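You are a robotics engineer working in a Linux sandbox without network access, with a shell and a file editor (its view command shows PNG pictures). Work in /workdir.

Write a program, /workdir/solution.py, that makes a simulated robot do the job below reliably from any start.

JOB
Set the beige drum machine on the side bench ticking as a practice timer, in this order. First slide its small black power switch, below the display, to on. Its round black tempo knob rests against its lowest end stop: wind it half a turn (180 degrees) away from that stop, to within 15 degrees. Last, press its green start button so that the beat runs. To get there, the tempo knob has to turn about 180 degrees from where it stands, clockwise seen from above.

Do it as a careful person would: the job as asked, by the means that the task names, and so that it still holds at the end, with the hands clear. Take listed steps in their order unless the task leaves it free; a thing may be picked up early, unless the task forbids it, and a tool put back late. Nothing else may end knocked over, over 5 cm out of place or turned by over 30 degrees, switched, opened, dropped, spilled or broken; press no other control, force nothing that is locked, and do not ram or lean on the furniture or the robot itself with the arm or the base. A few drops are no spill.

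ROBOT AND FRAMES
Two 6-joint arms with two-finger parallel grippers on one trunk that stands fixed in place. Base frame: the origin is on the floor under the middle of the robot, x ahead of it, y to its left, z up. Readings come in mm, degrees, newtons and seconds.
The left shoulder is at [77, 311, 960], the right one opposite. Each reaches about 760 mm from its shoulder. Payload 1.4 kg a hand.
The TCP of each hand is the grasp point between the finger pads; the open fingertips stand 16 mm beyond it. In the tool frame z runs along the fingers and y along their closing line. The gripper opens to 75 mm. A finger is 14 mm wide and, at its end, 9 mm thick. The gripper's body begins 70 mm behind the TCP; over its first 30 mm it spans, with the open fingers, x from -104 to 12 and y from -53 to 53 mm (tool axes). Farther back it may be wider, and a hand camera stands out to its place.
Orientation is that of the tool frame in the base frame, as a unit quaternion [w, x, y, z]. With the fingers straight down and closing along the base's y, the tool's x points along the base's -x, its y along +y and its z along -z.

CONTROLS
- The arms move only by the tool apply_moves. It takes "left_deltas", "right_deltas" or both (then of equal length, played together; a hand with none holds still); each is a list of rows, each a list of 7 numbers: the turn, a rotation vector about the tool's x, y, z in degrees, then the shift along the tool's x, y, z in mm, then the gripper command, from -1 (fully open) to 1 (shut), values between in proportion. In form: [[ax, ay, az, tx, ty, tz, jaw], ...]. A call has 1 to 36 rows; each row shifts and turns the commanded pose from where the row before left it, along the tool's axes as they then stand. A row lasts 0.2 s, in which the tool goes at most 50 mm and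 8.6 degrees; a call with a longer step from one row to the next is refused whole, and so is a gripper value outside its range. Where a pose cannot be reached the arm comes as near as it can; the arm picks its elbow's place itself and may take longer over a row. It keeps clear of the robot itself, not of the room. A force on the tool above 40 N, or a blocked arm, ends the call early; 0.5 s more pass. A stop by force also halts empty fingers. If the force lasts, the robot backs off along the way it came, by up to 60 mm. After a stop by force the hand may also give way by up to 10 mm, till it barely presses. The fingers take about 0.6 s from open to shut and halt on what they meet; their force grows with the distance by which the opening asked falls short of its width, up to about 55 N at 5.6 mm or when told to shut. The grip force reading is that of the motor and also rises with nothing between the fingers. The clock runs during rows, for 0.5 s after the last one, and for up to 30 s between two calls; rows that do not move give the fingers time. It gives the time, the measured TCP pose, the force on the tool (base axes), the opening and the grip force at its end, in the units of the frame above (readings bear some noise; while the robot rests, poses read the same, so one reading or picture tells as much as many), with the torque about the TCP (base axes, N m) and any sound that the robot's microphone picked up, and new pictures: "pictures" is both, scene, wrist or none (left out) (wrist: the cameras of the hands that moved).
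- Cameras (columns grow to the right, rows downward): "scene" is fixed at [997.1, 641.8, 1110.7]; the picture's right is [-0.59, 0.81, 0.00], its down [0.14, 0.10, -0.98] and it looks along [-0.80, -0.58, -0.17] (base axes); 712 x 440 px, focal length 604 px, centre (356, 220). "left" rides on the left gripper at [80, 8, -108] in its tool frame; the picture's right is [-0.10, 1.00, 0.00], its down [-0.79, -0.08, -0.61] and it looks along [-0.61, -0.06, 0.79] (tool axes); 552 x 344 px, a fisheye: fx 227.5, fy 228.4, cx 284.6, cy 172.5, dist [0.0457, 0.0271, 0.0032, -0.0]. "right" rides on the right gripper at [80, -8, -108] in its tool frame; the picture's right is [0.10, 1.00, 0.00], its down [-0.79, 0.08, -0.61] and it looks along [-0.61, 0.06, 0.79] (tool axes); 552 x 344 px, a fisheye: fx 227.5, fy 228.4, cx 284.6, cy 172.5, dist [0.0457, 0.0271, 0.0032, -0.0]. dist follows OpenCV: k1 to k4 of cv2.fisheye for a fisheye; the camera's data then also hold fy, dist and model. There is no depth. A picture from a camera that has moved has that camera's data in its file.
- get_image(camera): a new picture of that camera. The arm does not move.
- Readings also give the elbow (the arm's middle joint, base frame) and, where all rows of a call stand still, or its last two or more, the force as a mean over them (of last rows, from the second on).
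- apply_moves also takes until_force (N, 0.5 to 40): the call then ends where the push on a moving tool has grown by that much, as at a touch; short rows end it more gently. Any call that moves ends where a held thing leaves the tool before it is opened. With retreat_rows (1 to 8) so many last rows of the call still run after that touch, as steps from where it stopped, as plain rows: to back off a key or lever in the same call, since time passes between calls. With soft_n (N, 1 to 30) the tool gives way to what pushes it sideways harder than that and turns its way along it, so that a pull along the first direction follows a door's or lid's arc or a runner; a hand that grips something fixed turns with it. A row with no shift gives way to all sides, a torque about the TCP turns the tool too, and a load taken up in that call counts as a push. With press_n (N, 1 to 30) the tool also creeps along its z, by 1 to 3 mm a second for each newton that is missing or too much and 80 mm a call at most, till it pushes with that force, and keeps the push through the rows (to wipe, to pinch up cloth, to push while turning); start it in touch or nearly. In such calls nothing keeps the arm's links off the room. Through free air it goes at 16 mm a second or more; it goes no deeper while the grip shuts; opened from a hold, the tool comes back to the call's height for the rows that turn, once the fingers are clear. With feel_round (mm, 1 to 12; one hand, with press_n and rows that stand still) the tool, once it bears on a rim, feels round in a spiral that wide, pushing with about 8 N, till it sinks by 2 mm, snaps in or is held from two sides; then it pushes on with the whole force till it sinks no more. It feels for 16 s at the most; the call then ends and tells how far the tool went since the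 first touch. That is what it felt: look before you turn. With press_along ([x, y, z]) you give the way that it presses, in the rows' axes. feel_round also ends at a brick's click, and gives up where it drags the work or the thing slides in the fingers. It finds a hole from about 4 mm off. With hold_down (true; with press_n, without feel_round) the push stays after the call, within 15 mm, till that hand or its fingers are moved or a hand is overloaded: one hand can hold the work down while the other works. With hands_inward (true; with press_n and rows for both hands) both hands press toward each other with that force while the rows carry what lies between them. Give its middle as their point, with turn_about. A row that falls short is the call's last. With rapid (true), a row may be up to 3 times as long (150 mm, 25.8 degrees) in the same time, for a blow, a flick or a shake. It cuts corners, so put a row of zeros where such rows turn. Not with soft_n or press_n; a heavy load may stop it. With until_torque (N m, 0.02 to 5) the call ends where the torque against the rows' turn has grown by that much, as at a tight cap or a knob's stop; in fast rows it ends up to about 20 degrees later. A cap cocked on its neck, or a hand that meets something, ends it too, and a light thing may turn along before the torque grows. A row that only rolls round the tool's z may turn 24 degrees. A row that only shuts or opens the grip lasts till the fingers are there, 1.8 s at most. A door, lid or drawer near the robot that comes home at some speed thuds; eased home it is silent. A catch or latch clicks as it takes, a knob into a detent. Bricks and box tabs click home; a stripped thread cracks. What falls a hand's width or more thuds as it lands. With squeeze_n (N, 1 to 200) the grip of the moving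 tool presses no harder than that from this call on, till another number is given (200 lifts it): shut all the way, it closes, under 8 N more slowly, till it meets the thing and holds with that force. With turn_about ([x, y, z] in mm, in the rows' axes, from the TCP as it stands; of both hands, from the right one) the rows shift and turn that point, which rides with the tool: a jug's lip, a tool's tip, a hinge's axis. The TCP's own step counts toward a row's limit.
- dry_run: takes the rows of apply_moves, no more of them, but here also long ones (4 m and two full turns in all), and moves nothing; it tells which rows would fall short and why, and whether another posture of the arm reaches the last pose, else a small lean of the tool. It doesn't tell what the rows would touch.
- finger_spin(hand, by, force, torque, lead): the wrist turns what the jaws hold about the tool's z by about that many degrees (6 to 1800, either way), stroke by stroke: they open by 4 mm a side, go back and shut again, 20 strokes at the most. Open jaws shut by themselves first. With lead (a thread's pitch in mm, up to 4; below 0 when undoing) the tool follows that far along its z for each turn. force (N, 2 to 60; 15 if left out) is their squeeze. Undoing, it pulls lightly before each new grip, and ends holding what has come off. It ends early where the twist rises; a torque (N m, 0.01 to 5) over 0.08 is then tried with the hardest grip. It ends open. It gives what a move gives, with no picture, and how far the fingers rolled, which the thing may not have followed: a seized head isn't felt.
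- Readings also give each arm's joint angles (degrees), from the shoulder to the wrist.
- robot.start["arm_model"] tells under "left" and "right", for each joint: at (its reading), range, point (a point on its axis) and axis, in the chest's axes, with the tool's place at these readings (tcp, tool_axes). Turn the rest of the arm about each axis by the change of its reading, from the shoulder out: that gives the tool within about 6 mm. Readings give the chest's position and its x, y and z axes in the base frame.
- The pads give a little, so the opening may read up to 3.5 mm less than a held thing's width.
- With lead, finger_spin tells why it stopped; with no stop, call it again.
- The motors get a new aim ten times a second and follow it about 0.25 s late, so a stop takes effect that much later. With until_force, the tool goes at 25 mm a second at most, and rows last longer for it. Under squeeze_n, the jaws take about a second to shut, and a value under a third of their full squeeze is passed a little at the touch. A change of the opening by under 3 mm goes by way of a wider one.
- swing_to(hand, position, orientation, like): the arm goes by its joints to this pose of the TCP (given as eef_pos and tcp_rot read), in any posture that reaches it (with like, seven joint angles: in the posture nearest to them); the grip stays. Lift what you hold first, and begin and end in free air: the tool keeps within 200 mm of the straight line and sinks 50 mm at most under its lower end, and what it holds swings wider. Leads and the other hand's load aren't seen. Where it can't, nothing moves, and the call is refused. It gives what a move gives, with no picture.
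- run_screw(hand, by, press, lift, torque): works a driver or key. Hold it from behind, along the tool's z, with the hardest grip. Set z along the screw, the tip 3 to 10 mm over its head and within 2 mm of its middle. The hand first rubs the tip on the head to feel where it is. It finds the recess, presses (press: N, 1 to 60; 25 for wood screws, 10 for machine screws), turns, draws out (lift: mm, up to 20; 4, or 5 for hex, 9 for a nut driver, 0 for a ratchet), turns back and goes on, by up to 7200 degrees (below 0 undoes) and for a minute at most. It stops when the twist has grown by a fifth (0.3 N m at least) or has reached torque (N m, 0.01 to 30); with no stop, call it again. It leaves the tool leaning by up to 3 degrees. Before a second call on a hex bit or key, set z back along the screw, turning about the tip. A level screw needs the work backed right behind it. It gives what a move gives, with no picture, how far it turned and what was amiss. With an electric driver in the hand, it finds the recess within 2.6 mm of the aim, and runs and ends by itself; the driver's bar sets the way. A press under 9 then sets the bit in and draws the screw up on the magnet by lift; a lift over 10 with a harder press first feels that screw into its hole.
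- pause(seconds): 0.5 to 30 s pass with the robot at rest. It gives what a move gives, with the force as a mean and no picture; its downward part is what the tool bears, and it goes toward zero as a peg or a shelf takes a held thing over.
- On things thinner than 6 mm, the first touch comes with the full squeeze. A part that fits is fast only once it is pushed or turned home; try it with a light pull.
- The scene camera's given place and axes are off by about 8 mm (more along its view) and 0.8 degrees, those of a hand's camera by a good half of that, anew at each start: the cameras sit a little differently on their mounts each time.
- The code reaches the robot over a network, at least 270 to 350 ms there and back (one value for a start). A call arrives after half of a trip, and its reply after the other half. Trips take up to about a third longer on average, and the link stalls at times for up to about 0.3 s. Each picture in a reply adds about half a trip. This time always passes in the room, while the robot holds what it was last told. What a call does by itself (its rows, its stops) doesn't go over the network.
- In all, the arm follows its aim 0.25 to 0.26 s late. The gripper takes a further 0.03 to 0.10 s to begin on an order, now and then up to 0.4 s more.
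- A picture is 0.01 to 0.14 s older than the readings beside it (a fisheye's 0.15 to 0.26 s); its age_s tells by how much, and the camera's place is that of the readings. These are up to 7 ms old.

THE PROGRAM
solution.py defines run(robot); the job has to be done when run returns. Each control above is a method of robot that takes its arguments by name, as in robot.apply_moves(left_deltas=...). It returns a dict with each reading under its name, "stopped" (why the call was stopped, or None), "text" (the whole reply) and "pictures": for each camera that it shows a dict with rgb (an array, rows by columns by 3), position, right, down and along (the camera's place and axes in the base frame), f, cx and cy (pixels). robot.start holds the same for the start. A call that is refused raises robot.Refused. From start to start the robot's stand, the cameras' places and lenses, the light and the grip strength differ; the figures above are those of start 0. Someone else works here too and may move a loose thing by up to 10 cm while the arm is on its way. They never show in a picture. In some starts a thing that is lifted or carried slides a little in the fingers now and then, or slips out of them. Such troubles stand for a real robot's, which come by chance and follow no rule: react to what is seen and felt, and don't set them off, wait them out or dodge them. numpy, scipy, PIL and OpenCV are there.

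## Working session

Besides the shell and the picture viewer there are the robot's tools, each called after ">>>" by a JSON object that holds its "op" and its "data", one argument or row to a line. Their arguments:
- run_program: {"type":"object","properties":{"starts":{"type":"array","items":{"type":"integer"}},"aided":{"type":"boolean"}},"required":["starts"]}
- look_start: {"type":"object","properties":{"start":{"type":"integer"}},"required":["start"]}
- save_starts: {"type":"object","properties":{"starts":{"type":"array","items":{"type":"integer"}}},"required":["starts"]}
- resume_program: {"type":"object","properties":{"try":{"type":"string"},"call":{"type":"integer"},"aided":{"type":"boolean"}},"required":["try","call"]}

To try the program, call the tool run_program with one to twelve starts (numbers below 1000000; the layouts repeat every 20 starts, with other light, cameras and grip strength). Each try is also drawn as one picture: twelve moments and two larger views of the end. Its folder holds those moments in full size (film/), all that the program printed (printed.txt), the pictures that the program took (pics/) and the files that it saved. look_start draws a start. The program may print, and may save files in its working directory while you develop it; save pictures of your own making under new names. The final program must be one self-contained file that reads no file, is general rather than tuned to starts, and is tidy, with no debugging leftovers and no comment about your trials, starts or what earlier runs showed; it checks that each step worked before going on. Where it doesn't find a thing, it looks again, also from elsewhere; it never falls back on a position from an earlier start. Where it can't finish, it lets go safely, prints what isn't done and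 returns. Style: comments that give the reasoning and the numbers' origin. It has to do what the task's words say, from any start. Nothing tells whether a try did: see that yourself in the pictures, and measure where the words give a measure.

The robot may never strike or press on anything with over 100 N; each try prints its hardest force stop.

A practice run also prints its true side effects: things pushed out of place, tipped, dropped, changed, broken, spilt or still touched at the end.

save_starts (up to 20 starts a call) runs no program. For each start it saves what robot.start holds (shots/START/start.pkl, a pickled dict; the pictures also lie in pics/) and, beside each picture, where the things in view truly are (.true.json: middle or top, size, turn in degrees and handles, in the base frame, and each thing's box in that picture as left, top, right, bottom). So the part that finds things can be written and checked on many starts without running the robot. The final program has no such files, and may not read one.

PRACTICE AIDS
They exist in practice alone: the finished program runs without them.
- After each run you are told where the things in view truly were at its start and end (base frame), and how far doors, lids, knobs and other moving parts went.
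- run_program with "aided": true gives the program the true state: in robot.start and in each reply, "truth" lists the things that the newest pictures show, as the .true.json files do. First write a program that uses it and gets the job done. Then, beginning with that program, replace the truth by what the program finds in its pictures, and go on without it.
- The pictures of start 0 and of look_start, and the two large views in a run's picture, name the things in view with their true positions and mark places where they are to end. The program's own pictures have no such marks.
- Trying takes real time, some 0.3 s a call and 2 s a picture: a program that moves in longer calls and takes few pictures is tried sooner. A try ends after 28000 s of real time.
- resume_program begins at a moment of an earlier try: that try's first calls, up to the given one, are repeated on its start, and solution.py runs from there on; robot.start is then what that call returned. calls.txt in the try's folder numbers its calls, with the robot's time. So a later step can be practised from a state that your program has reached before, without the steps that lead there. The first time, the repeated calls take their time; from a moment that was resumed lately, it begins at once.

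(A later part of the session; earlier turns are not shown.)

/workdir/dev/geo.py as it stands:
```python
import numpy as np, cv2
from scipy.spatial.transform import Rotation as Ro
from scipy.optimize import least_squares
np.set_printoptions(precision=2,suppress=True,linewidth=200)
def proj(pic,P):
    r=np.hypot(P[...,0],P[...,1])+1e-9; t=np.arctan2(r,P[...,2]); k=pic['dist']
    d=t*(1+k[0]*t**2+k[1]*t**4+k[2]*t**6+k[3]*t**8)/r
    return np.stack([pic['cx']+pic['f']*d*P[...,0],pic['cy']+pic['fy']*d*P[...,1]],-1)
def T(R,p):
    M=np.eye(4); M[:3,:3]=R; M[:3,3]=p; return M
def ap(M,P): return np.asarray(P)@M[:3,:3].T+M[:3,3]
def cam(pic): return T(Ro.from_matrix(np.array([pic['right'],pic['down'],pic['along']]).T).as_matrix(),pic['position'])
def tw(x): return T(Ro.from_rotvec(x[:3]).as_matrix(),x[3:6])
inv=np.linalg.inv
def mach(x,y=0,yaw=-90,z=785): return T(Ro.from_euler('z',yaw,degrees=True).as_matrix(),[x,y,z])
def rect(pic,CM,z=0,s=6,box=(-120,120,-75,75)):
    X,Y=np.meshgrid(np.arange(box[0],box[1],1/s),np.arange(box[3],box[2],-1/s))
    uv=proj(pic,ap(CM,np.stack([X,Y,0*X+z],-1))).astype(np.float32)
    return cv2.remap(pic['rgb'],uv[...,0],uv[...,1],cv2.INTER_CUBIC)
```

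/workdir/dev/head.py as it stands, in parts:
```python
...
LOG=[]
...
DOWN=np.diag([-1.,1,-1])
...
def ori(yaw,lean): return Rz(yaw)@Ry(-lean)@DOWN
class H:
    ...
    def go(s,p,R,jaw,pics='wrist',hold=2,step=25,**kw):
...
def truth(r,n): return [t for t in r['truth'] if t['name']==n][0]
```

View /workdir/pics/z.png

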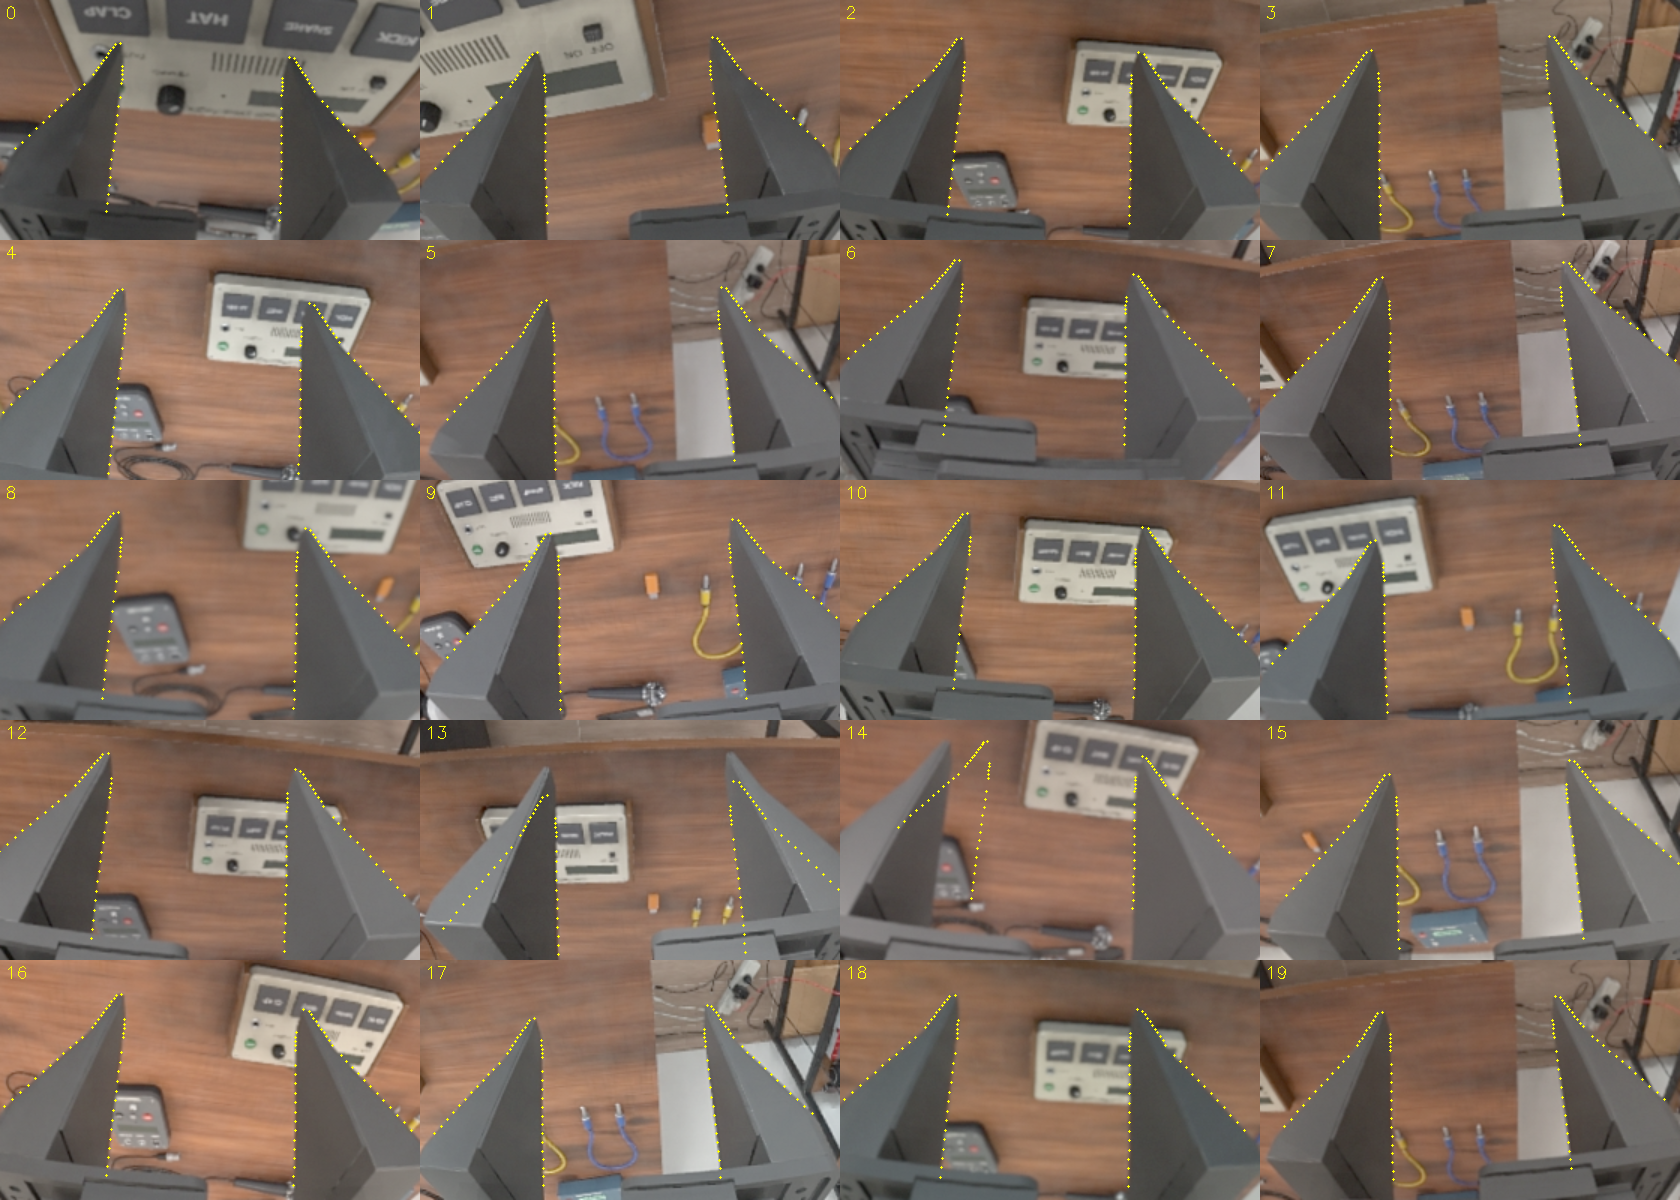

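```bash
cd /workdir; cat dev/head.py > solution.py; cat >> solution.py <<'E'
def run(robot):
    LOG.append(robot.start)
    M=np.array(truth(robot.start,'drum machine')['centre'])
    A=H(robot,'right'); B=H(robot,'left')
    B.go([262,460,1022],DOWN,-1,'none')
    A.go([370,-150,930],ori(10,20),-1)
    for j in [-1,-.5,0,.5,1]:
        A.go([400,-200,880],ori(10,20),j,hold=5)
    K=M+[36,-42,70]
    A.go(K+[0,0,30],ori(28,20),-1)
    A.go(K,ori(28,20),-1)
    R=ori(28,20)
    for k in range(3): A.go(K,R,-1,'none',hold=5)
    print('z steps')
    for dz in [-1,-2,-3,-4,-2,0,2,4,6,8,10,8,6,4,2,0,-2,-4]: A.go(K+[0,0,dz],R,-1,'none')
    print('y steps')
    for d in [1,2,3,4,5,6,5,4,3,2,1,0,-1,-2]: A.go(K+[-.47*d,.88*d,-4],R,-1,'none')
    print('x steps')
    for d in [1,2,3,4,5,6,5,4,3,2,1,0,-1,-2]: A.go(K+[.88*d,.47*d,-4],R,-1,'none')
    A.go(K+[0,0,30],ori(28,20),-1)
    B.go([350,330,930],ori(0,20),-1)
    for j in [-1,-.5,0,.5,1]:
        B.go([M[0]-60,250,870],ori(-10,20),j,hold=5)
    pickle.dump(LOG,open('log.pkl','wb'))
E
```

```text
(no output)
```

>>> {"op": "run_program", "data": {
  "starts": [6,7,8],
  "aided": true
}}

```text
start 6: the program ran to its end; ended at 115 s after 65 calls; force stops 0; side effects: none; picture: runs/004_start6/film.png
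truly, at the start (base frame, mm): drum machine power switch middle [514.0, 78.0, 788.0], slid to 0.0 (shut 0.0, open 11.0); tempo knob middle [546.0, -42.0, 792.0], turned to 0.0 degrees (shut 0.0, open 270.0); start button middle [544.0, -80.0, 786.0], slid to -0.0 (shut 0.0, open 2.0); kick pad middle [474.0, 69.0, 787.0], slid to -0.0 (shut 0.0, open 2.0); clap pad middle [474.0, -69.0, 787.0], slid to -0.0 (shut 0.0, open 2.0); snare pad middle [474.0, 23.0, 787.0], slid to -0.0 (shut 0.0, open 2.0); hat pad middle [474.0, -23.0, 787.0], slid to -0.0 (shut 0.0, open 2.0); drum machine middle [510.0, 0.0, 770.0], turned -90.0 degrees
truly, at the end (base frame, mm): drum machine power switch middle [514.0, 78.0, 788.0], slid to 0.0 (shut 0.0, open 11.0); tempo knob middle [546.0, -42.0, 792.0], turned to 0.0 degrees (shut 0.0, open 270.0); start button middle [544.0, -80.0, 786.0], slid to -0.0 (shut 0.0, open 2.0); hat pad middle [474.0, -23.0, 787.0], slid to -0.0 (shut 0.0, open 2.0); clap pad middle [474.0, -69.0, 787.0], slid to -0.0 (shut 0.0, open 2.0); drum machine middle [510.0, 0.0, 770.0], turned -90.0 degrees; snare pad middle [474.0, 23.0, 787.0], slid to -0.0 (shut 0.0, open 2.0); kick pad middle [474.0, 69.0, 787.0], slid to -0.0 (shut 0.0, open 2.0); orange usb stick middle [662.0, 140.0, 757.0], turned -90.0 degrees; record button middle [731.0, -210.0, 784.0], slid to -0.0 (shut 0.0, open 2.0); recorder power switch middle [709.0, -234.0, 786.0], slid to 0.0 (shut 0.0, open 11.0); yellow jack plug middle [697.0, 280.0, 759.0], turned 126.0 degrees; recorder phantom power button middle [735.0, -235.0, 784.0], slid to -0.0 (shut 0.0, open 2.0); blue jack plug middle [697.0, 370.0, 759.0], turned -129.0 degrees; field recorder middle [760.0, -230.0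, 768.0], turned -79.0 degrees; play button middle [740.0, -259.0, 784.0], slid to -0.0 (shut 0.0, open 2.0)
truly, parts that move: drum machine power switch slides from 0 (shut) to 11 (open) mm: 0 at the start, 0 to 0 on the way, 0 at the end; tempo knob turns from 0 (shut) to 270 (open) degrees: 0 at the start, 0 to 0 on the way, 0 at the end; start button slides from 0 (shut) to 2 (open) mm: -0 at the start, -0 to -0 on the way, -0 at the end; kick pad slides from 0 (shut) to 2 (open) mm: -0 at the start, -0 to -0 on the way, -0 at the end; clap pad slides from 0 (shut) to 2 (open) mm: -0 at the start, -0 to -0 on the way, -0 at the end; snare pad slides from 0 (shut) to 2 (open) mm: -0 at the start, -0 to -0 on the way, -0 at the end; hat pad slides from 0 (shut) to 2 (open) mm: -0 at the start, -0 to -0 on the way, -0 at the end; record button slides from 0 (shut) to 2 (open) mm: -0 at the start, -0 to -0 on the way, -0 at the end
4 right cmd [546.94 -43.76 836.  ] err [-1.74  0.16 -3.7 ] roterr [-0.44  0.56 -0.32] [-3.3, -0.6, -1.0] 75.1 None []
x steps
45 right cmd [546.88 -41.53 836.  ] err [-1.48 -1.37 -3.2 ] roterr [-0.31  0.48 -0.3 ] [-3.8, -1.2, -1.5] 75.1 None []
46 right cmd [547.76 -41.06 836.  ] err [-1.36 -0.74 -1.5 ] roterr [-0.25  0.26 -0.31] [-3.6, -1.8, -1.0] 75.1 None []
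47 right cmd [548.64 -40.59 836.  ] err [0.96 0.49 4.4 ] roterr [ 0.16 -0.36 -0.38] [-6.5, -3.3, -0.5] 75.1 None []
48 right cmd [549.52 -40.12 836.  ] err [0.08 0.02 4.4 ] roterr [ 0.16 -0.36 -0.38] [-6.5, -4.2, -0.6] 75.1 None []
49 right cmd [550.4  -39.65 836.  ] err [1.1  0.35 5.7 ] roterr [ 0.19 -0.49 -0.36] [-6.7, -3.4, -1.3] 75.1 None []
50 right cmd [551.28 -39.18 836.  ] err [0.82 0.28 5.5 ] roterr [ 0.19 -0.49 -0.36] [-5.9, -3.5, 0.3] 75.1 None []
51 right cmd [550.4  -39.65 836.  ] err [1.7  0.75 5.5 ] roterr [ 0.21 -0.6  -0.37] [-6.2, -3.5, -0.7] 75.1 None []
52 right cmd [549.52 -40.12 836.  ] err [0.28 0.22 1.1 ] roterr [-0.08  0.05 -0.28] [3.2, 2.0, 0.4] 75.1 None []
53 right cmd [548.64 -40.59 836.  ] err [-0.24 -0.31 -1.9 ] roterr [-0.28  0.37 -0.31] [3.9, 2.5, 0.0] 75.1 None []
54 right cmd [547.76 -41.06 836.  ] err [-1.96 -1.44 -7.2 ] roterr [-0.67  0.99 -0.34] [7.3, 4.6, 0.5] 75.1 None []
55 right cmd [546.88 -41.53 836.  ] err [-1.98 -0.97 -8.1 ] roterr [-0.67  0.99 -0.34] [7.0, 3.7, -0.1] 75.1 None []
56 right cmd [546. -42. 836.] err [-1.7 -1.6 -7.4] roterr [-0.67  0.99 -0.34] [6.7, 4.4, -0.7] 75.1 None []
57 right cmd [545.12 -42.47 836.  ] err [-1.92 -1.73 -8.5 ] roterr [-0.69  1.1  -0.34] [7.2, 4.9, -0.4] 75.1 None []
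58 right cmd [544.24 -42.94 836.  ] err [-1.84 -1.46 -7.9 ] roterr [-0.69  1.1  -0.34] [6.1, 4.0, -0.1] 75.1 None []
59 right cmd [546. -42. 870.] err [ 3.5  1.9 10.2] roterr [ 0.61 -1.33 -0.23] [-4.0, -2.4, -0.5] 75.1 None []
60 left cmd [350. 330. 930.] err [ 0.   0.3 -0.7] roterr [-0.23  0.08 -0.04] [3.5, 1.4, 1.4] 74.9 None []
61 left cmd [450. 250. 870.] err [-3.4  2.3  0.9] roterr [-0.1   0.12  0.07] [-3.6, 1.3, 0.2] 74.9 None []
62 left cmd [450. 250. 870.] err [-2.1  1.4  1.6] roterr [-0.1  -0.11 -0.03] [-3.8, 0.4, -0.5] 55.6 None []
63 left cmd [450. 250. 870.] err [-1.7  1.6  1.7] roterr [-0.11 -0.22 -0.03] [-1.5, 0.8, 0.0] 38.3 None []
64 left cmd [450. 250. 870.] err [-1.6  1.6  1.7] roterr [-0.11 -0.22 -0.03] [-1.5, 1.1, -0.4] 18.9 None []
65 left cmd [450. 250. 870.] err [-1.3  1.3  1.7] roterr [-0.11 -0.22 -0.03] [-0.1, -0.2, 0.8] 0.0 None []

start 7: the program ran to its end; ended at 112 s after 65 calls; force stops 0; side effects: none; picture: runs/004_start7/film.png
truly, at the start (base frame, mm): drum machine power switch middle [414.0, 78.0, 788.0], slid to 0.0 (shut 0.0, open 11.0); tempo knob middle [446.0, -42.0, 792.0], turned to 0.0 degrees (shut 0.0, open 270.0); start button middle [444.0, -80.0, 786.0], slid to -0.0 (shut 0.0, open 2.0); clap pad middle [374.0, -69.0, 787.0], slid to -0.0 (shut 0.0, open 2.0); hat pad middle [374.0, -23.0, 787.0], slid to -0.0 (shut 0.0, open 2.0); snare pad middle [374.0, 23.0, 787.0], slid to -0.0 (shut 0.0, open 2.0); drum machine middle [410.0, 0.0, 770.0], turned -90.0 degrees; kick pad middle [374.0, 69.0, 787.0], slid to -0.0 (shut 0.0, open 2.0); blue jack plug middle [597.0, 430.0, 759.0], turned 126.0 degrees; blue jack plug middle [597.0, 370.0, 759.0], turned -129.0 degrees
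truly, at the end (base frame, mm): drum machine power switch middle [414.0, 78.0, 788.0], slid to 0.0 (shut 0.0, open 11.0); tempo knob middle [446.0, -42.0, 792.0], turned to 0.0 degrees (shut 0.0, open 270.0); start button middle [444.0, -80.0, 786.0], slid to -0.0 (shut 0.0, open 2.0); hat pad middle [374.0, -23.0, 787.0], slid to -0.0 (shut 0.0, open 2.0); drum machine middle [410.0, 0.0, 770.0], turned -90.0 degrees; clap pad middle [374.0, -69.0, 787.0], slid to -0.0 (shut 0.0, open 2.0); snare pad middle [374.0, 23.0, 787.0], slid to -0.0 (shut 0.0, open 2.0); kick pad middle [374.0, 69.0, 787.0], slid to -0.0 (shut 0.0, open 2.0); orange usb stick middle [562.0, 140.0, 757.0], turned -90.0 degrees; record button middle [631.0, -210.0, 784.0], slid to -0.0 (shut 0.0, open 2.0); recorder power switch middle [609.0, -234.0, 786.0], slid to 0.0 (shut 0.0, open 11.0); yellow jack plug middle [597.0, 280.0, 759.0], turned 126.0 degrees; yellow jack plug middle [597.0, 220.0, 759.0], turned -129.0 degrees; recorder phantom power button middle [635.0, -235.0, 784.0], slid to -0.0 (shut 0.0, open 2.0); blue jack plug middle [597.0, 370.0, 759.0], turned -129.0 degrees; field recorder middle [660.0, -230.0, 768.0], turned -79.0 degrees
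truly, parts that move: drum machine power switch slides from 0 (shut) to 11 (open) mm: 0 at the start, 0 to 0 on the way, 0 at the end; tempo knob turns from 0 (shut) to 270 (open) degrees: 0 at the start, 0 to 0 on the way, 0 at the end; start button slides from 0 (shut) to 2 (open) mm: -0 at the start, -0 to -0 on the way, -0 at the end; clap pad slides from 0 (shut) to 2 (open) mm: -0 at the start, -0 to -0 on the way, -0 at the end; hat pad slides from 0 (shut) to 2 (open) mm: -0 at the start, -0 to -0 on the way, -0 at the end; snare pad slides from 0 (shut) to 2 (open) mm: -0 at the start, -0 to -0 on the way, -0 at the end; kick pad slides from 0 (shut) to 2 (open) mm: -0 at the start, -0 to -0 on the way, -0 at the end; recorder power switch slides from 0 (shut) to 11 (open) mm: 0 at the start, 0 to 0 on the way, 0 at the end
 0.6] 74.8 None []
44 right cmd [446.94 -43.76 836.  ] err [-0.04  2.36  4.2 ] roterr [ 0.06 -0.15 -0.16] [-1.3, 0.3, 0.2] 74.8 None []
x steps
45 right cmd [446.88 -41.53 836.  ] err [-0.28  0.63  4.2 ] roterr [ 0.07 -0.17 -0.13] [-1.9, -0.9, 0.7] 74.8 None []
46 right cmd [447.76 -41.06 836.  ] err [-0.96 -0.14  3.2 ] roterr [ 0.03 -0.04 -0.15] [-3.7, -2.9, 0.2] 74.8 None []
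47 right cmd [448.64 -40.59 836.  ] err [-0.24 -0.11  3.3 ] roterr [ 0.07 -0.17 -0.13] [-4.1, -2.6, -0.3] 74.8 None []
48 right cmd [449.52 -40.12 836.  ] err [-0.72 -0.08  3.3 ] roterr [ 0.09 -0.28 -0.13] [-4.8, -3.8, 0.1] 74.8 None []
49 right cmd [450.4  -39.65 836.  ] err [-0.8   0.25  3.6 ] roterr [ 0.23 -0.36 -0.12] [-3.8, -2.7, 0.1] 74.8 None []
50 right cmd [451.28 -39.18 836.  ] err [-0.48  0.48  3.8 ] roterr [ 0.23 -0.36 -0.12] [-5.4, -3.1, 0.4] 74.8 None []
51 right cmd [450.4  -39.65 836.  ] err [0.4  0.85 3.8 ] roterr [ 0.23 -0.36 -0.12] [-2.9, -1.5, 0.6] 74.8 None []
52 right cmd [449.52 -40.12 836.  ] err [1.38 1.12 3.7 ] roterr [ 0.14 -0.38 -0.25] [-0.9, -0.5, 0.4] 74.8 None []
53 right cmd [448.64 -40.59 836.  ] err [1.46 1.19 3.2 ] roterr [ 0.09 -0.28 -0.13] [0.3, 1.0, 1.7] 74.8 None []
54 right cmd [447.76 -41.06 836.  ] err [0.84 1.06 1.7 ] roterr [ 0.03 -0.04 -0.15] [2.6, 1.5, 1.6] 74.8 None []
55 right cmd [446.88 -41.53 836.  ] err [0.42 0.73 0.5 ] roterr [ 0.01  0.07 -0.15] [2.7, 1.7, 0.3] 74.8 None []
56 right cmd [446. -42. 836.] err [-0.2  0.1 -1.7] roterr [-0.33  0.47 -0.19] [3.1, 1.5, 0.0] 74.8 None []
57 right cmd [445.12 -42.47 836.  ] err [ 0.68  0.47 -1.7 ] roterr [-0.33  0.47 -0.19] [2.2, 3.0, 0.1] 74.8 None []
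58 right cmd [444.24 -42.94 836.  ] err [-0.84 -0.66 -4.2 ] roterr [-0.51  0.66 -0.09] [3.5, 2.8, -0.5] 74.8 None []
59 right cmd [446. -42. 870.] err [-1.8 -1.7 -8.5] roterr [-0.56  0.88 -0.08] [-0.2, 0.4, -1.1] 74.8 None []
60 left cmd [350. 330. 930.] err [0.1 1.3 0. ] roterr [-0.34  0.19 -0.06] [1.9, 1.2, 1.4] 75.0 None []
61 left cmd [350. 250. 870.] err [0.2 0.9 2.5] roterr [-0.17 -0.23 -0.4 ] [0.1, 0.8, 2.2] 75.0 None []
62 left cmd [350. 250. 870.] err [0.  0.7 2.4] roterr [-0.23 -0.21 -0.05] [-0.6, 1.0, 1.6] 56.0 None []
63 left cmd [350. 250. 870.] err [-0.1  0.7  2.3] roterr [-0.23 -0.21 -0.05] [0.5, 1.3, 0.6] 38.2 None []
64 left cmd [350. 250. 870.] err [-0.1  1.2  1.9] roterr [-0.23 -0.21 -0.05] [-1.1, 1.3, 1.3] 18.9 None []
65 left cmd [350. 250. 870.] err [-0.6  0.6  0.5] roterr [-0.2   0.13 -0.06] [-0.4, 1.4, 0.5] 0.0 None []

start 8: the program ran to its end; ended at 111 s after 65 calls; force stops 0; side effects: none; picture: runs/004_start8/film.png
truly, at the start (base frame, mm): drum machine power switch middle [464.0, 78.0, 788.0], slid to 0.0 (shut 0.0, open 11.0); tempo knob middle [496.0, -42.0, 792.0], turned to 0.0 degrees (shut 0.0, open 270.0); start button middle [494.0, -80.0, 786.0], slid to -0.0 (shut 0.0, open 2.0); clap pad middle [424.0, -69.0, 787.0], slid to -0.0 (shut 0.0, open 2.0); hat pad middle [424.0, -23.0, 787.0], slid to -0.0 (shut 0.0, open 2.0); snare pad middle [424.0, 23.0, 787.0], slid to -0.0 (shut 0.0, open 2.0); drum machine middle [460.0, 0.0, 770.0], turned -90.0 degrees; kick pad middle [424.0, 69.0, 787.0], slid to -0.0 (shut 0.0, open 2.0)
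truly, at the end (base frame, mm): drum machine power switch middle [464.0, 78.0, 788.0], slid to 0.0 (shut 0.0, open 11.0); tempo knob middle [496.0, -42.0, 792.0], turned to 0.0 degrees (shut 0.0, open 270.0); start button middle [494.0, -80.0, 786.0], slid to -0.0 (shut 0.0, open 2.0); hat pad middle [424.0, -23.0, 787.0], slid to -0.0 (shut 0.0, open 2.0); clap pad middle [424.0, -69.0, 787.0], slid to -0.0 (shut 0.0, open 2.0); drum machine middle [460.0, 0.0, 770.0], turned -90.0 degrees; snare pad middle [424.0, 23.0, 787.0], slid to -0.0 (shut 0.0, open 2.0); kick pad middle [424.0, 69.0, 787.0], slid to -0.0 (shut 0.0, open 2.0); orange usb stick middle [612.0, 140.0, 757.0], turned -90.0 degrees; record button middle [681.0, -210.0, 784.0], slid to -0.0 (shut 0.0, open 2.0); recorder power switch middle [659.0, -234.0, 786.0], slid to 0.0 (shut 0.0, open 11.0); yellow jack plug middle [647.0, 280.0, 759.0], turned 126.0 degrees; yellow jack plug middle [647.0, 220.0, 759.0], turned -129.0 degrees; recorder phantom power button middle [685.0, -235.0, 784.0], slid to -0.0 (shut 0.0, open 2.0); blue jack plug middle [647.0, 370.0, 759.0], turned -129.0 degrees; field recorder middle [710.0, -230.0, 768.0], turned -79.0 degrees
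truly, parts that move: drum machine power switch slides from 0 (shut) to 11 (open) mm: 0 at the start, 0 to 0 on the way, 0 at the end; tempo knob turns from 0 (shut) to 270 (open) degrees: 0 at the start, 0 to 0 on the way, 0 at the end; start button slides from 0 (shut) to 2 (open) mm: -0 at the start, -0 to -0 on the way, -0 at the end; clap pad slides from 0 (shut) to 2 (open) mm: -0 at the start, -0 to -0 on the way, -0 at the end; hat pad slides from 0 (shut) to 2 (open) mm: -0 at the start, -0 to -0 on the way, -0 at the end; snare pad slides from 0 (shut) to 2 (open) mm: -0 at the start, -0 to -0 on the way, -0 at the end; kick pad slides from 0 (shut) to 2 (open) mm: -0 at the start, -0 to -0 on the way, -0 at the end; record button slides from 0 (shut) to 2 (open) mm: -0 at the start, -0 to -0 on the way, -0 at the end
None []
44 right cmd [496.94 -43.76 836.  ] err [-0.34  1.76  4.1 ] roterr [ 0.06 -0.15 -0.16] [1.2, 1.0, 0.6] 75.0 None []
x steps
45 right cmd [496.88 -41.53 836.  ] err [-0.58 -0.07  3.9 ] roterr [-0.03 -0.17 -0.28] [-3.7, -2.4, 1.0] 75.0 None []
46 right cmd [497.76 -41.06 836.  ] err [-1.16 -0.24  3.5 ] roterr [-0.03 -0.17 -0.28] [-5.7, -3.1, 0.2] 75.0 None []
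47 right cmd [498.64 -40.59 836.  ] err [0.56 0.29 4.2 ] roterr [ 0.23 -0.36 -0.12] [-5.3, -3.2, 0.6] 75.0 None []
48 right cmd [499.52 -40.12 836.  ] err [-0.02  0.72  4.3 ] roterr [ 0.28 -0.47 -0.23] [-5.1, -2.8, -2.0] 75.0 None []
49 right cmd [500.4  -39.65 836.  ] err [0.9  0.95 4.5 ] roterr [ 0.28 -0.47 -0.23] [-5.7, -3.0, -0.3] 75.0 None []
50 right cmd [501.28 -39.18 836.  ] err [0.42 1.08 4.3 ] roterr [ 0.28 -0.47 -0.23] [-6.1, -3.1, 0.2] 75.0 None []
51 right cmd [500.4  -39.65 836.  ] err [1.5  1.35 4.4 ] roterr [ 0.28 -0.47 -0.23] [-1.3, -0.8, 0.7] 75.0 None []
52 right cmd [499.52 -40.12 836.  ] err [1.18 1.22 3.  ] roterr [ 0.08 -0.15 -0.27] [1.6, 1.6, 0.6] 75.0 None []
53 right cmd [498.64 -40.59 836.  ] err [1.96 1.59 3.  ] roterr [ 0.08 -0.15 -0.27] [1.9, 1.4, 0.5] 75.0 None []
54 right cmd [497.76 -41.06 836.  ] err [ 0.94  0.46 -0.5 ] roterr [-0.13  0.15 -0.16] [2.0, 0.6, 0.3] 75.0 None []
55 right cmd [496.88 -41.53 836.  ] err [-1.38 -0.37 -4.7 ] roterr [-0.52  0.77 -0.2 ] [4.1, 2.4, -0.2] 75.0 None []
56 right cmd [496. -42. 836.] err [-0.5  0.1 -4.6] roterr [-0.52  0.77 -0.2 ] [4.2, 3.0, -0.3] 75.0 None []
57 right cmd [495.12 -42.47 836.  ] err [-1.42 -0.73 -6.  ] roterr [-0.54  0.88 -0.19] [4.4, 4.1, -0.2] 75.0 None []
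58 right cmd [494.24 -42.94 836.  ] err [-1.34 -0.76 -5.6 ] roterr [-0.55  0.9  -0.22] [6.1, 3.6, -1.2] 75.0 None []
59 right cmd [496. -42. 870.] err [-1.7 -0.9 -9.7] roterr [-0.71  1.09 -0.23] [0.7, 0.1, -2.0] 75.0 None []
60 left cmd [350. 330. 930.] err [ 0.2 -0.3  0.7] roterr [-0.34  0.19 -0.06] [1.6, 0.9, 0.7] 75.0 None []
61 left cmd [400. 250. 870.] err [-3.9  2.8  0.5] roterr [-0.11  0.23  0.18] [-3.4, 1.5, -0.5] 75.0 None []
62 left cmd [400. 250. 870.] err [-3.6  2.4 -0.5] roterr [ 0.04  0.22 -0.02] [-2.8, 1.1, -0.1] 55.9 None []
63 left cmd [400. 250. 870.] err [-2.1  2.4  0.6] roterr [ 0.04  0.22 -0.02] [-3.9, 0.8, 0.1] 37.9 None []
64 left cmd [400. 250. 870.] err [-2.   2.5  0.5] roterr [ 0.04  0.22 -0.02] [-3.2, 0.1, 0.5] 19.0 None []
65 left cmd [400. 250. 870.] err [-1.9  2.5  0.6] roterr [ 0.04  0.22 -0.02] [-2.9, 0.8, -0.2] 0.5 None []
```

```bash
cd /workdir; cat > dev/a6.py <<'E'
import sys; sys.path.insert(0,'dev')
from track import *; from kin import Arm
import pickle
for s in (6,8):
  L=pickle.load(open(f'runs/004_start{s}/log.pkl','rb')); A=Arm(L[0],'right')
  for i in range(8,60 if s==6 else 32):
    r=L[i]; q=np.array(r['right_joint angles'])[A.idx]; qc,_=A.ik(r['cmd'][1],r['cmd'][2],q)
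    print(i,'cmd',np.round(qc[:4],1),'q',q[:4],'d',np.round(q-qc,1),'err',np.round(r['right_eef_pos']-r['cmd'][2],1),r.get('right_mean force'))
E
python3 dev/a6.py
```

```text
8 cmd [27.9 65.8 28.2 66. ] q [27.8 65.7 27.3 66.5] d [-0.1 -0.1 -0.9  0.5  0.3  0.5] err [ 1.9 -1.4  5.1] [-7.68, -4.37, -0.82]
9 cmd [27.9 64.  38.7 57.4] q [27.8 65.  38.  58.1] d [-0.1  1.  -0.7  0.7  0.3  0.5] err [-1.2 -3.  -6.6] [5.63, 2.67, -0.43]
10 cmd [27.9 64.  38.7 57.4] q [27.8 65.  38.  58.1] d [-0.1  1.  -0.7  0.7  0.3  0.5] err [-1.3 -2.9 -6.5] [4.89, 2.53, -0.19]
11 cmd [27.9 64.  38.7 57.4] q [27.8 65.  38.  58.1] d [-0.1  1.  -0.7  0.7  0.3  0.5] err [-1.3 -2.9 -6.5] [4.78, 2.46, -0.18]
12 cmd [27.9 64.  38.7 57.4] q [27.8 65.  38.  58.1] d [-0.1  1.  -0.7  0.7  0.3  0.5] err [-1.3 -2.8 -6.4] [4.78, 2.23, -0.32]
13 cmd [27.9 64.  38.9 57.1] q [27.8 65.  38.  58. ] d [-0.1  1.  -0.9  0.9  0.3  0.5] err [-1.1 -2.7 -5.5] [3.66, 2.06, 0.07]
14 cmd [27.9 64.  39.1 56.9] q [27.8 64.9 38.1 57.9] d [-0.1  0.9 -1.   1.   0.3  0.5] err [-0.7 -2.5 -4.4] [5.64, 3.06, 0.35]
15 cmd [27.9 64.  39.4 56.7] q [27.8 65.  38.1 57.9] d [-0.1  1.  -1.3  1.2  0.3  0.5] err [-0.8 -2.5 -3.3] [1.4, 0.55, -0.19]
16 cmd [27.9 63.9 39.6 56.4] q [27.8 64.9 38.1 57.7] d [-0.1  1.  -1.5  1.3  0.3  0.5] err [-0.2 -1.9 -2.4] [4.33, 2.42, 0.53]
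17 cmd [27.9 64.  39.1 56.9] q [27.9 64.9 38.1 57.7] d [-0.   0.9 -1.   0.8  0.3  0.5] err [-0.3 -1.8 -4.4] [2.53, 0.78, -0.32]
18 cmd [27.9 64.  38.7 57.4] q [27.9 64.9 38.  57.7] d [-0.   0.9 -0.7  0.3  0.3  0.5] err [-0.3 -1.7 -6.2] [-0.82, -0.56, -1.19]
19 cmd [27.9 64.  38.1 57.9] q [27.9 64.9 37.9 58. ] d [-0.   0.9 -0.2  0.1  0.3  0.5] err [-0.7 -2.  -7.5] [-1.88, -1.2, -2.18]
20 cmd [27.9 64.  37.6 58.3] q [27.9 64.9 37.5 58.3] d [-0.   0.9 -0.1 -0.   0.3  0.5] err [-0.5 -2.1 -7.3] [2.0, 0.78, -1.37]
21 cmd [27.9 64.1 37.1 58.8] q [27.9 64.9 36.5 59.2] d [-0.   0.8 -0.6  0.4  0.3  0.5] err [-0.1 -1.6 -5.1] [-2.93, -1.84, -1.82]
22 cmd [27.9 64.1 36.5 59.3] q [27.8 64.9 36.1 59.6] d [-0.1  0.8 -0.4  0.3  0.3  0.4] err [-0.1 -2.  -5.4] [-4.1, -2.27, -1.77]
23 cmd [27.9 64.2 35.9 59.9] q [27.9 64.9 35.5 60.1] d [-0.   0.7 -0.4  0.2  0.3  0.4] err [ 0.3 -1.5 -4.3] [-4.59, -2.73, -1.76]
24 cmd [27.9 64.1 36.5 59.3] q [27.9 64.9 35.6 60. ] d [-0.   0.8 -0.9  0.7  0.3  0.4] err [ 0.2 -1.6 -2.7] [7.24, 3.89, 0.89]
25 cmd [27.9 64.1 37.1 58.8] q [27.9 64.9 36.4 59.6] d [-0.   0.8 -0.7  0.8  0.3  0.5] err [-1.3 -2.1 -4.7] [7.46, 3.67, 0.43]
26 cmd [27.9 64.  37.6 58.3] q [27.9 64.9 36.4 59.4] d [-0.   0.9 -1.2  1.1  0.3  0.5] err [-0.4 -1.6 -2.5] [5.22, 2.7, 0.23]
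27 cmd [27.9 64.  38.1 57.9] q [27.9 64.9 36.9 58.9] d [-0.   0.9 -1.2  1.   0.3  0.4] err [-0.4 -1.8 -2.3] [6.72, 3.43, 0.64]
28 cmd [27.9 64.  38.7 57.4] q [27.9 64.8 37.5 58.4] d [-0.   0.8 -1.2  1.   0.3  0.4] err [-0.6 -1.9 -2.7] [7.29, 3.96, 0.57]
29 cmd [27.9 64.  39.1 56.9] q [27.9 64.8 38.3 57.8] d [-0.   0.8 -0.8  0.9  0.3  0.4] err [-1.2 -2.3 -4.4] [2.79, 1.12, -0.5]
30 cmd [27.9 63.9 39.6 56.4] q [27.9 64.8 38.4 57.4] d [-0.   0.9 -1.2  1.   0.3  0.5] err [-0.5 -1.5 -2.5] [6.65, 3.39, 0.64]
31 cmd [28.1 63.9 39.6 56.4] q [27.9 64.8 38.4 57.4] d [-0.2  0.9 -1.2  1.   0.3  0.4] err [-0.2 -2.1 -2.6] [3.66, 1.48, 0.19]
32 cmd [28.2 63.9 39.6 56.4] q [28.  64.8 38.4 57.4] d [-0.2  0.9 -1.2  1.   0.3  0.3] err [ 0.2 -2.5 -2.7] [0.04, 0.1, -0.53]
33 cmd [28.3 63.9 39.6 56.4] q [28.  64.8 39.1 57.1] d [-0.3  0.9 -0.5  0.7  0.2  0.2] err [-0.5 -3.5 -5.1] [4.31, 1.69, -0.34]
34 cmd [28.4 64.  39.6 56.4] q [28.1 64.7 39.1 57. ] d [-0.3  0.7 -0.5  0.6  0.2  0.1] err [-0.3 -3.2 -5.2] [6.81, 3.32, -0.02]
35 cmd [28.5 64.  39.6 56.4] q [28.3 64.7 39.1 57. ] d [-0.2  0.7 -0.5  0.6  0.1 -0.1] err [-0.5 -3.3 -5.1] [6.3, 3.23, 0.41]
36 cmd [28.6 64.  39.6 56.5] q [28.4 64.7 39.1 57. ] d [-0.2  0.7 -0.5  0.5  0.1 -0.2] err [-0.7 -3.1 -5.1] [6.31, 2.75, 0.01]
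37 cmd [28.5 64.  39.6 56.4] q [28.4 64.7 39.1 57. ] d [-0.1  0.7 -0.5  0.6  0.1 -0.1] err [-1.  -2.4 -5.1] [-0.99, -0.8, -0.79]
38 cmd [28.4 64.  39.6 56.4] q [28.3 64.7 39.1 57. ] d [-0.1  0.7 -0.5  0.6  0.2  0.1] err [-1.2 -1.8 -5.2] [2.35, 0.99, -0.67]
39 cmd [28.3 63.9 39.6 56.4] q [28.2 64.7 39.1 57. ] d [-0.1  0.8 -0.5  0.6  0.2  0.2] err [-1.3 -1.5 -5. ] [1.19, 0.77, -0.29]
40 cmd [28.2 63.9 39.6 56.4] q [28.2 64.7 39.1 57. ] d [ 0.   0.8 -0.5  0.6  0.3  0.3] err [-1.5 -1.2 -5. ] [0.9, 0.57, -0.45]
41 cmd [28.1 63.9 39.6 56.4] q [28.1 64.7 39.1 57. ] d [ 0.   0.8 -0.5  0.6  0.3  0.4] err [-1.8 -0.9 -4.9] [2.28, 1.32, -0.61]
42 cmd [27.9 63.9 39.6 56.4] q [28.1 64.7 39.1 57. ] d [ 0.2  0.8 -0.5  0.6  0.3  0.5] err [-2.  -0.4 -4.8] [0.9, 1.33, -0.69]
43 cmd [27.8 64.  39.6 56.4] q [28.  64.7 39.1 57. ] d [ 0.2  0.7 -0.5  0.6  0.3  0.5] err [-2.4  0.1 -4.7] [1.62, 1.63, -0.95]
44 cmd [27.7 64.  39.6 56.4] q [27.9 64.7 38.9 57.1] d [ 0.2  0.7 -0.7  0.7  0.3  0.5] err [-1.7  0.2 -3.7] [-5.34, -2.31, -1.06]
45 cmd [27.9 64.5 38.6 56.9] q [28.  64.7 38.7 57.1] d [0.1 0.2 0.1 0.2 0.2 0.3] err [-1.5 -1.4 -3.2] [-5.49, -2.6, -1.33]
46 cmd [27.9 65.  37.6 57.4] q [28.  64.7 38.4 57.2] d [ 0.1 -0.3  0.8 -0.2  0.2  0.4] err [-1.4 -0.7 -1.5] [-4.99, -2.78, -1.05]
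47 cmd [27.9 65.5 36.5 57.9] q [28.  65.2 36.2 58.2] d [ 0.1 -0.3 -0.3  0.3  0.2  0.4] err [1.  0.5 4.4] [-10.01, -5.25, -0.93]
48 cmd [27.9 66.1 35.4 58.5] q [28.  65.2 36.2 58.2] d [ 0.1 -0.9  0.8 -0.3  0.2  0.4] err [0.1 0.  4.4] [-7.0, -3.56, -0.4]
49 cmd [27.9 66.7 34.2 59.1] q [28.  66.2 34.1 59.2] d [ 0.1 -0.5 -0.1  0.1  0.2  0.3] err [1.1 0.4 5.7] [-9.0, -4.73, -0.58]
50 cmd [27.9 67.3 33.  59.7] q [28.  66.6 33.3 59.6] d [ 0.1 -0.7  0.3 -0.1  0.2  0.3] err [0.8 0.3 5.5] [-8.56, -4.59, -0.51]
51 cmd [27.9 66.7 34.2 59.1] q [28.  66.6 33.3 59.6] d [ 0.1 -0.1 -0.9  0.5  0.2  0.3] err [1.7 0.8 5.5] [-6.88, -3.78, -0.48]
52 cmd [27.9 66.1 35.4 58.5] q [28.  66.5 34.4 59.2] d [ 0.1  0.4 -1.   0.7  0.2  0.3] err [0.3 0.2 1.1] [5.81, 3.26, 0.77]
53 cmd [27.9 65.5 36.5 57.9] q [28.  66.5 35.1 59. ] d [ 0.1  1.  -1.4  1.1  0.2  0.3] err [-0.2 -0.3 -1.9] [4.55, 2.17, 0.29]
54 cmd [27.9 65.  37.6 57.4] q [28.  66.2 36.7 58.3] d [ 0.1  1.2 -0.9  0.9  0.2  0.3] err [-2.  -1.4 -7.2] [9.25, 5.26, -0.12]
55 cmd [27.9 64.5 38.6 56.9] q [28.  66.  37.3 57.9] d [ 0.1  1.5 -1.3  1.   0.2  0.3] err [-2.  -1.  -8.1] [8.72, 5.09, -0.08]
56 cmd [27.9 63.9 39.6 56.4] q [28.  65.4 38.4 57.5] d [ 0.1  1.5 -1.2  1.1  0.2  0.3] err [-1.7 -1.6 -7.4] [9.89, 5.58, 0.06]
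57 cmd [27.9 63.5 40.6 56. ] q [27.9 64.9 39.6 56.8] d [-0.   1.4 -1.   0.8  0.2  0.3] err [-1.9 -1.7 -8.5] [9.73, 5.75, 0.04]
58 cmd [27.9 63.  41.5 55.5] q [28.  64.5 40.2 56.7] d [ 0.1  1.5 -1.3  1.2  0.2  0.3] err [-1.8 -1.5 -7.9] [7.96, 4.43, -0.43]
59 cmd [27.9 65.8 28.2 66. ] q [28.  65.5 26.6 66.4] d [ 0.1 -0.3 -1.6  0.4  0.2  0.3] err [ 3.5  1.9 10.2] [-6.22, -3.32, 0.46]
8 cmd [30.7 47.7 62.3 50.1] q [30.4 46.9 62.7 49.9] d [-0.3 -0.8  0.4 -0.2  0.2  0.3] err [ 1.5 -2.6  4. ] [-5.78, -3.57, -0.85]
9 cmd [30.7 49.  66.8 44.3] q [30.5 48.3 66.2 44.9] d [-0.2 -0.7 -0.6  0.6  0.2  0.2] err [ 2.5 -1.1  8.1] [1.78, 0.49, 2.29]
10 cmd [30.7 49.  66.8 44.3] q [30.5 48.3 66.2 44.9] d [-0.2 -0.7 -0.6  0.6  0.2  0.2] err [ 2.4 -1.1  7.9] [0.49, 0.13, 1.63]
11 cmd [30.7 49.  66.8 44.3] q [30.5 48.3 66.2 44.9] d [-0.2 -0.7 -0.6  0.6  0.2  0.2] err [ 2.3 -1.1  7.7] [0.49, -0.17, 1.61]
12 cmd [30.7 49.  66.8 44.3] q [30.5 48.3 66.3 44.9] d [-0.2 -0.7 -0.5  0.6  0.2  0.2] err [ 2.3 -1.2  7.5] [0.42, 0.15, 1.68]
13 cmd [30.7 49.  66.9 44.1] q [30.5 48.4 66.3 44.8] d [-0.2 -0.6 -0.6  0.7  0.2  0.2] err [ 2.3 -1.   8. ] [-1.32, -1.05, 1.4]
14 cmd [30.7 49.1 67.  43.9] q [30.5 48.5 66.3 44.7] d [-0.2 -0.6 -0.7  0.8  0.2  0.2] err [ 2.4 -0.8  8.6] [-0.44, -0.64, 1.17]
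15 cmd [30.7 49.2 67.2 43.7] q [30.6 48.5 66.4 44.4] d [-0.1 -0.7 -0.8  0.7  0.2  0.2] err [ 2.9 -0.4  8.6] [0.24, -0.24, 1.9]
16 cmd [30.7 49.2 67.3 43.5] q [30.6 48.5 66.7 44.2] d [-0.1 -0.7 -0.6  0.7  0.2  0.2] err [ 2.1 -0.3  8.5] [1.41, 0.37, 1.71]
17 cmd [30.7 49.1 67.  43.9] q [30.6 48.5 66.7 44.3] d [-0.1 -0.6 -0.3  0.4  0.2  0.2] err [ 2.1 -0.6  6.3] [0.58, 0.18, 0.69]
18 cmd [30.7 49.  66.8 44.3] q [30.6 48.5 66.7 44.3] d [-0.1 -0.5 -0.1  0.   0.2  0.2] err [ 1.9 -0.5  4.4] [1.09, 0.23, 0.43]
19 cmd [30.7 48.9 66.5 44.6] q [30.6 48.5 66.7 44.5] d [-0.1 -0.4  0.2 -0.1  0.2  0.2] err [ 1.3 -1.   2.4] [-1.53, -0.94, -0.1]
20 cmd [30.7 48.8 66.2 45. ] q [30.6 48.5 66.4 45. ] d [-0.1 -0.3  0.2 -0.   0.2  0.2] err [ 0.2 -1.3  1.2] [-4.88, -3.07, -0.68]
21 cmd [30.7 48.7 66.  45.4] q [30.6 48.5 66.2 45.4] d [-0.1 -0.2  0.2  0.   0.2  0.2] err [ 0.3 -1.2  0.5] [-3.96, -2.85, -1.44]
22 cmd [30.7 48.6 65.7 45.8] q [30.6 48.5 65.6 45.9] d [-0.1 -0.1 -0.1  0.1  0.2  0.2] err [ 0.6 -1.2  0.8] [-5.29, -3.82, -1.4]
23 cmd [30.7 48.5 65.4 46.2] q [30.6 48.5 65.6 46. ] d [-0.1  0.   0.2 -0.2  0.2  0.2] err [ 0.4 -1.2 -1.1] [-0.21, -0.51, -0.82]
24 cmd [30.7 48.6 65.7 45.8] q [30.6 48.5 65.6 45.9] d [-0.1 -0.1 -0.1  0.1  0.2  0.2] err [ 0.4 -1.   0.9] [-4.81, -3.16, -0.98]
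25 cmd [30.7 48.7 66.  45.4] q [30.6 48.5 65.6 45.9] d [-0.1 -0.2 -0.4  0.5  0.2  0.2] err [ 0.4 -0.9  2.8] [-2.28, -2.03, 0.23]
26 cmd [30.7 48.8 66.2 45. ] q [30.6 48.5 65.6 45.7] d [-0.1 -0.3 -0.6  0.7  0.2  0.2] err [ 1.8 -0.7  4.9] [2.16, 0.88, 1.41]
27 cmd [30.7 48.9 66.5 44.6] q [30.6 48.5 65.9 45.4] d [-0.1 -0.4 -0.6  0.8  0.2  0.2] err [ 1.2 -0.6  5.3] [1.31, 0.38, 1.81]
28 cmd [30.7 49.  66.8 44.3] q [30.6 48.5 65.9 45.2] d [-0.1 -0.5 -0.9  0.9  0.2  0.2] err [ 1.9 -0.5  7.5] [0.63, 0.72, 1.4]
29 cmd [30.7 49.1 67.  43.9] q [30.6 48.6 66.3 44.6] d [-0.1 -0.5 -0.7  0.7  0.2  0.2] err [ 2.1 -0.2  7.5] [1.82, 0.87, 1.54]
30 cmd [30.7 49.2 67.3 43.5] q [30.6 48.7 66.7 44.1] d [-0.1 -0.5 -0.6  0.6  0.2  0.2] err [ 2.  -0.3  6.6] [1.51, 0.87, 1.79]
31 cmd [30.8 49.2 67.3 43.5] q [30.7 48.7 66.7 44.1] d [-0.1 -0.5 -0.6  0.6  0.1  0. ] err [ 2.1 -0.6  6.3] [-0.23, -0.59, 1.24]
```

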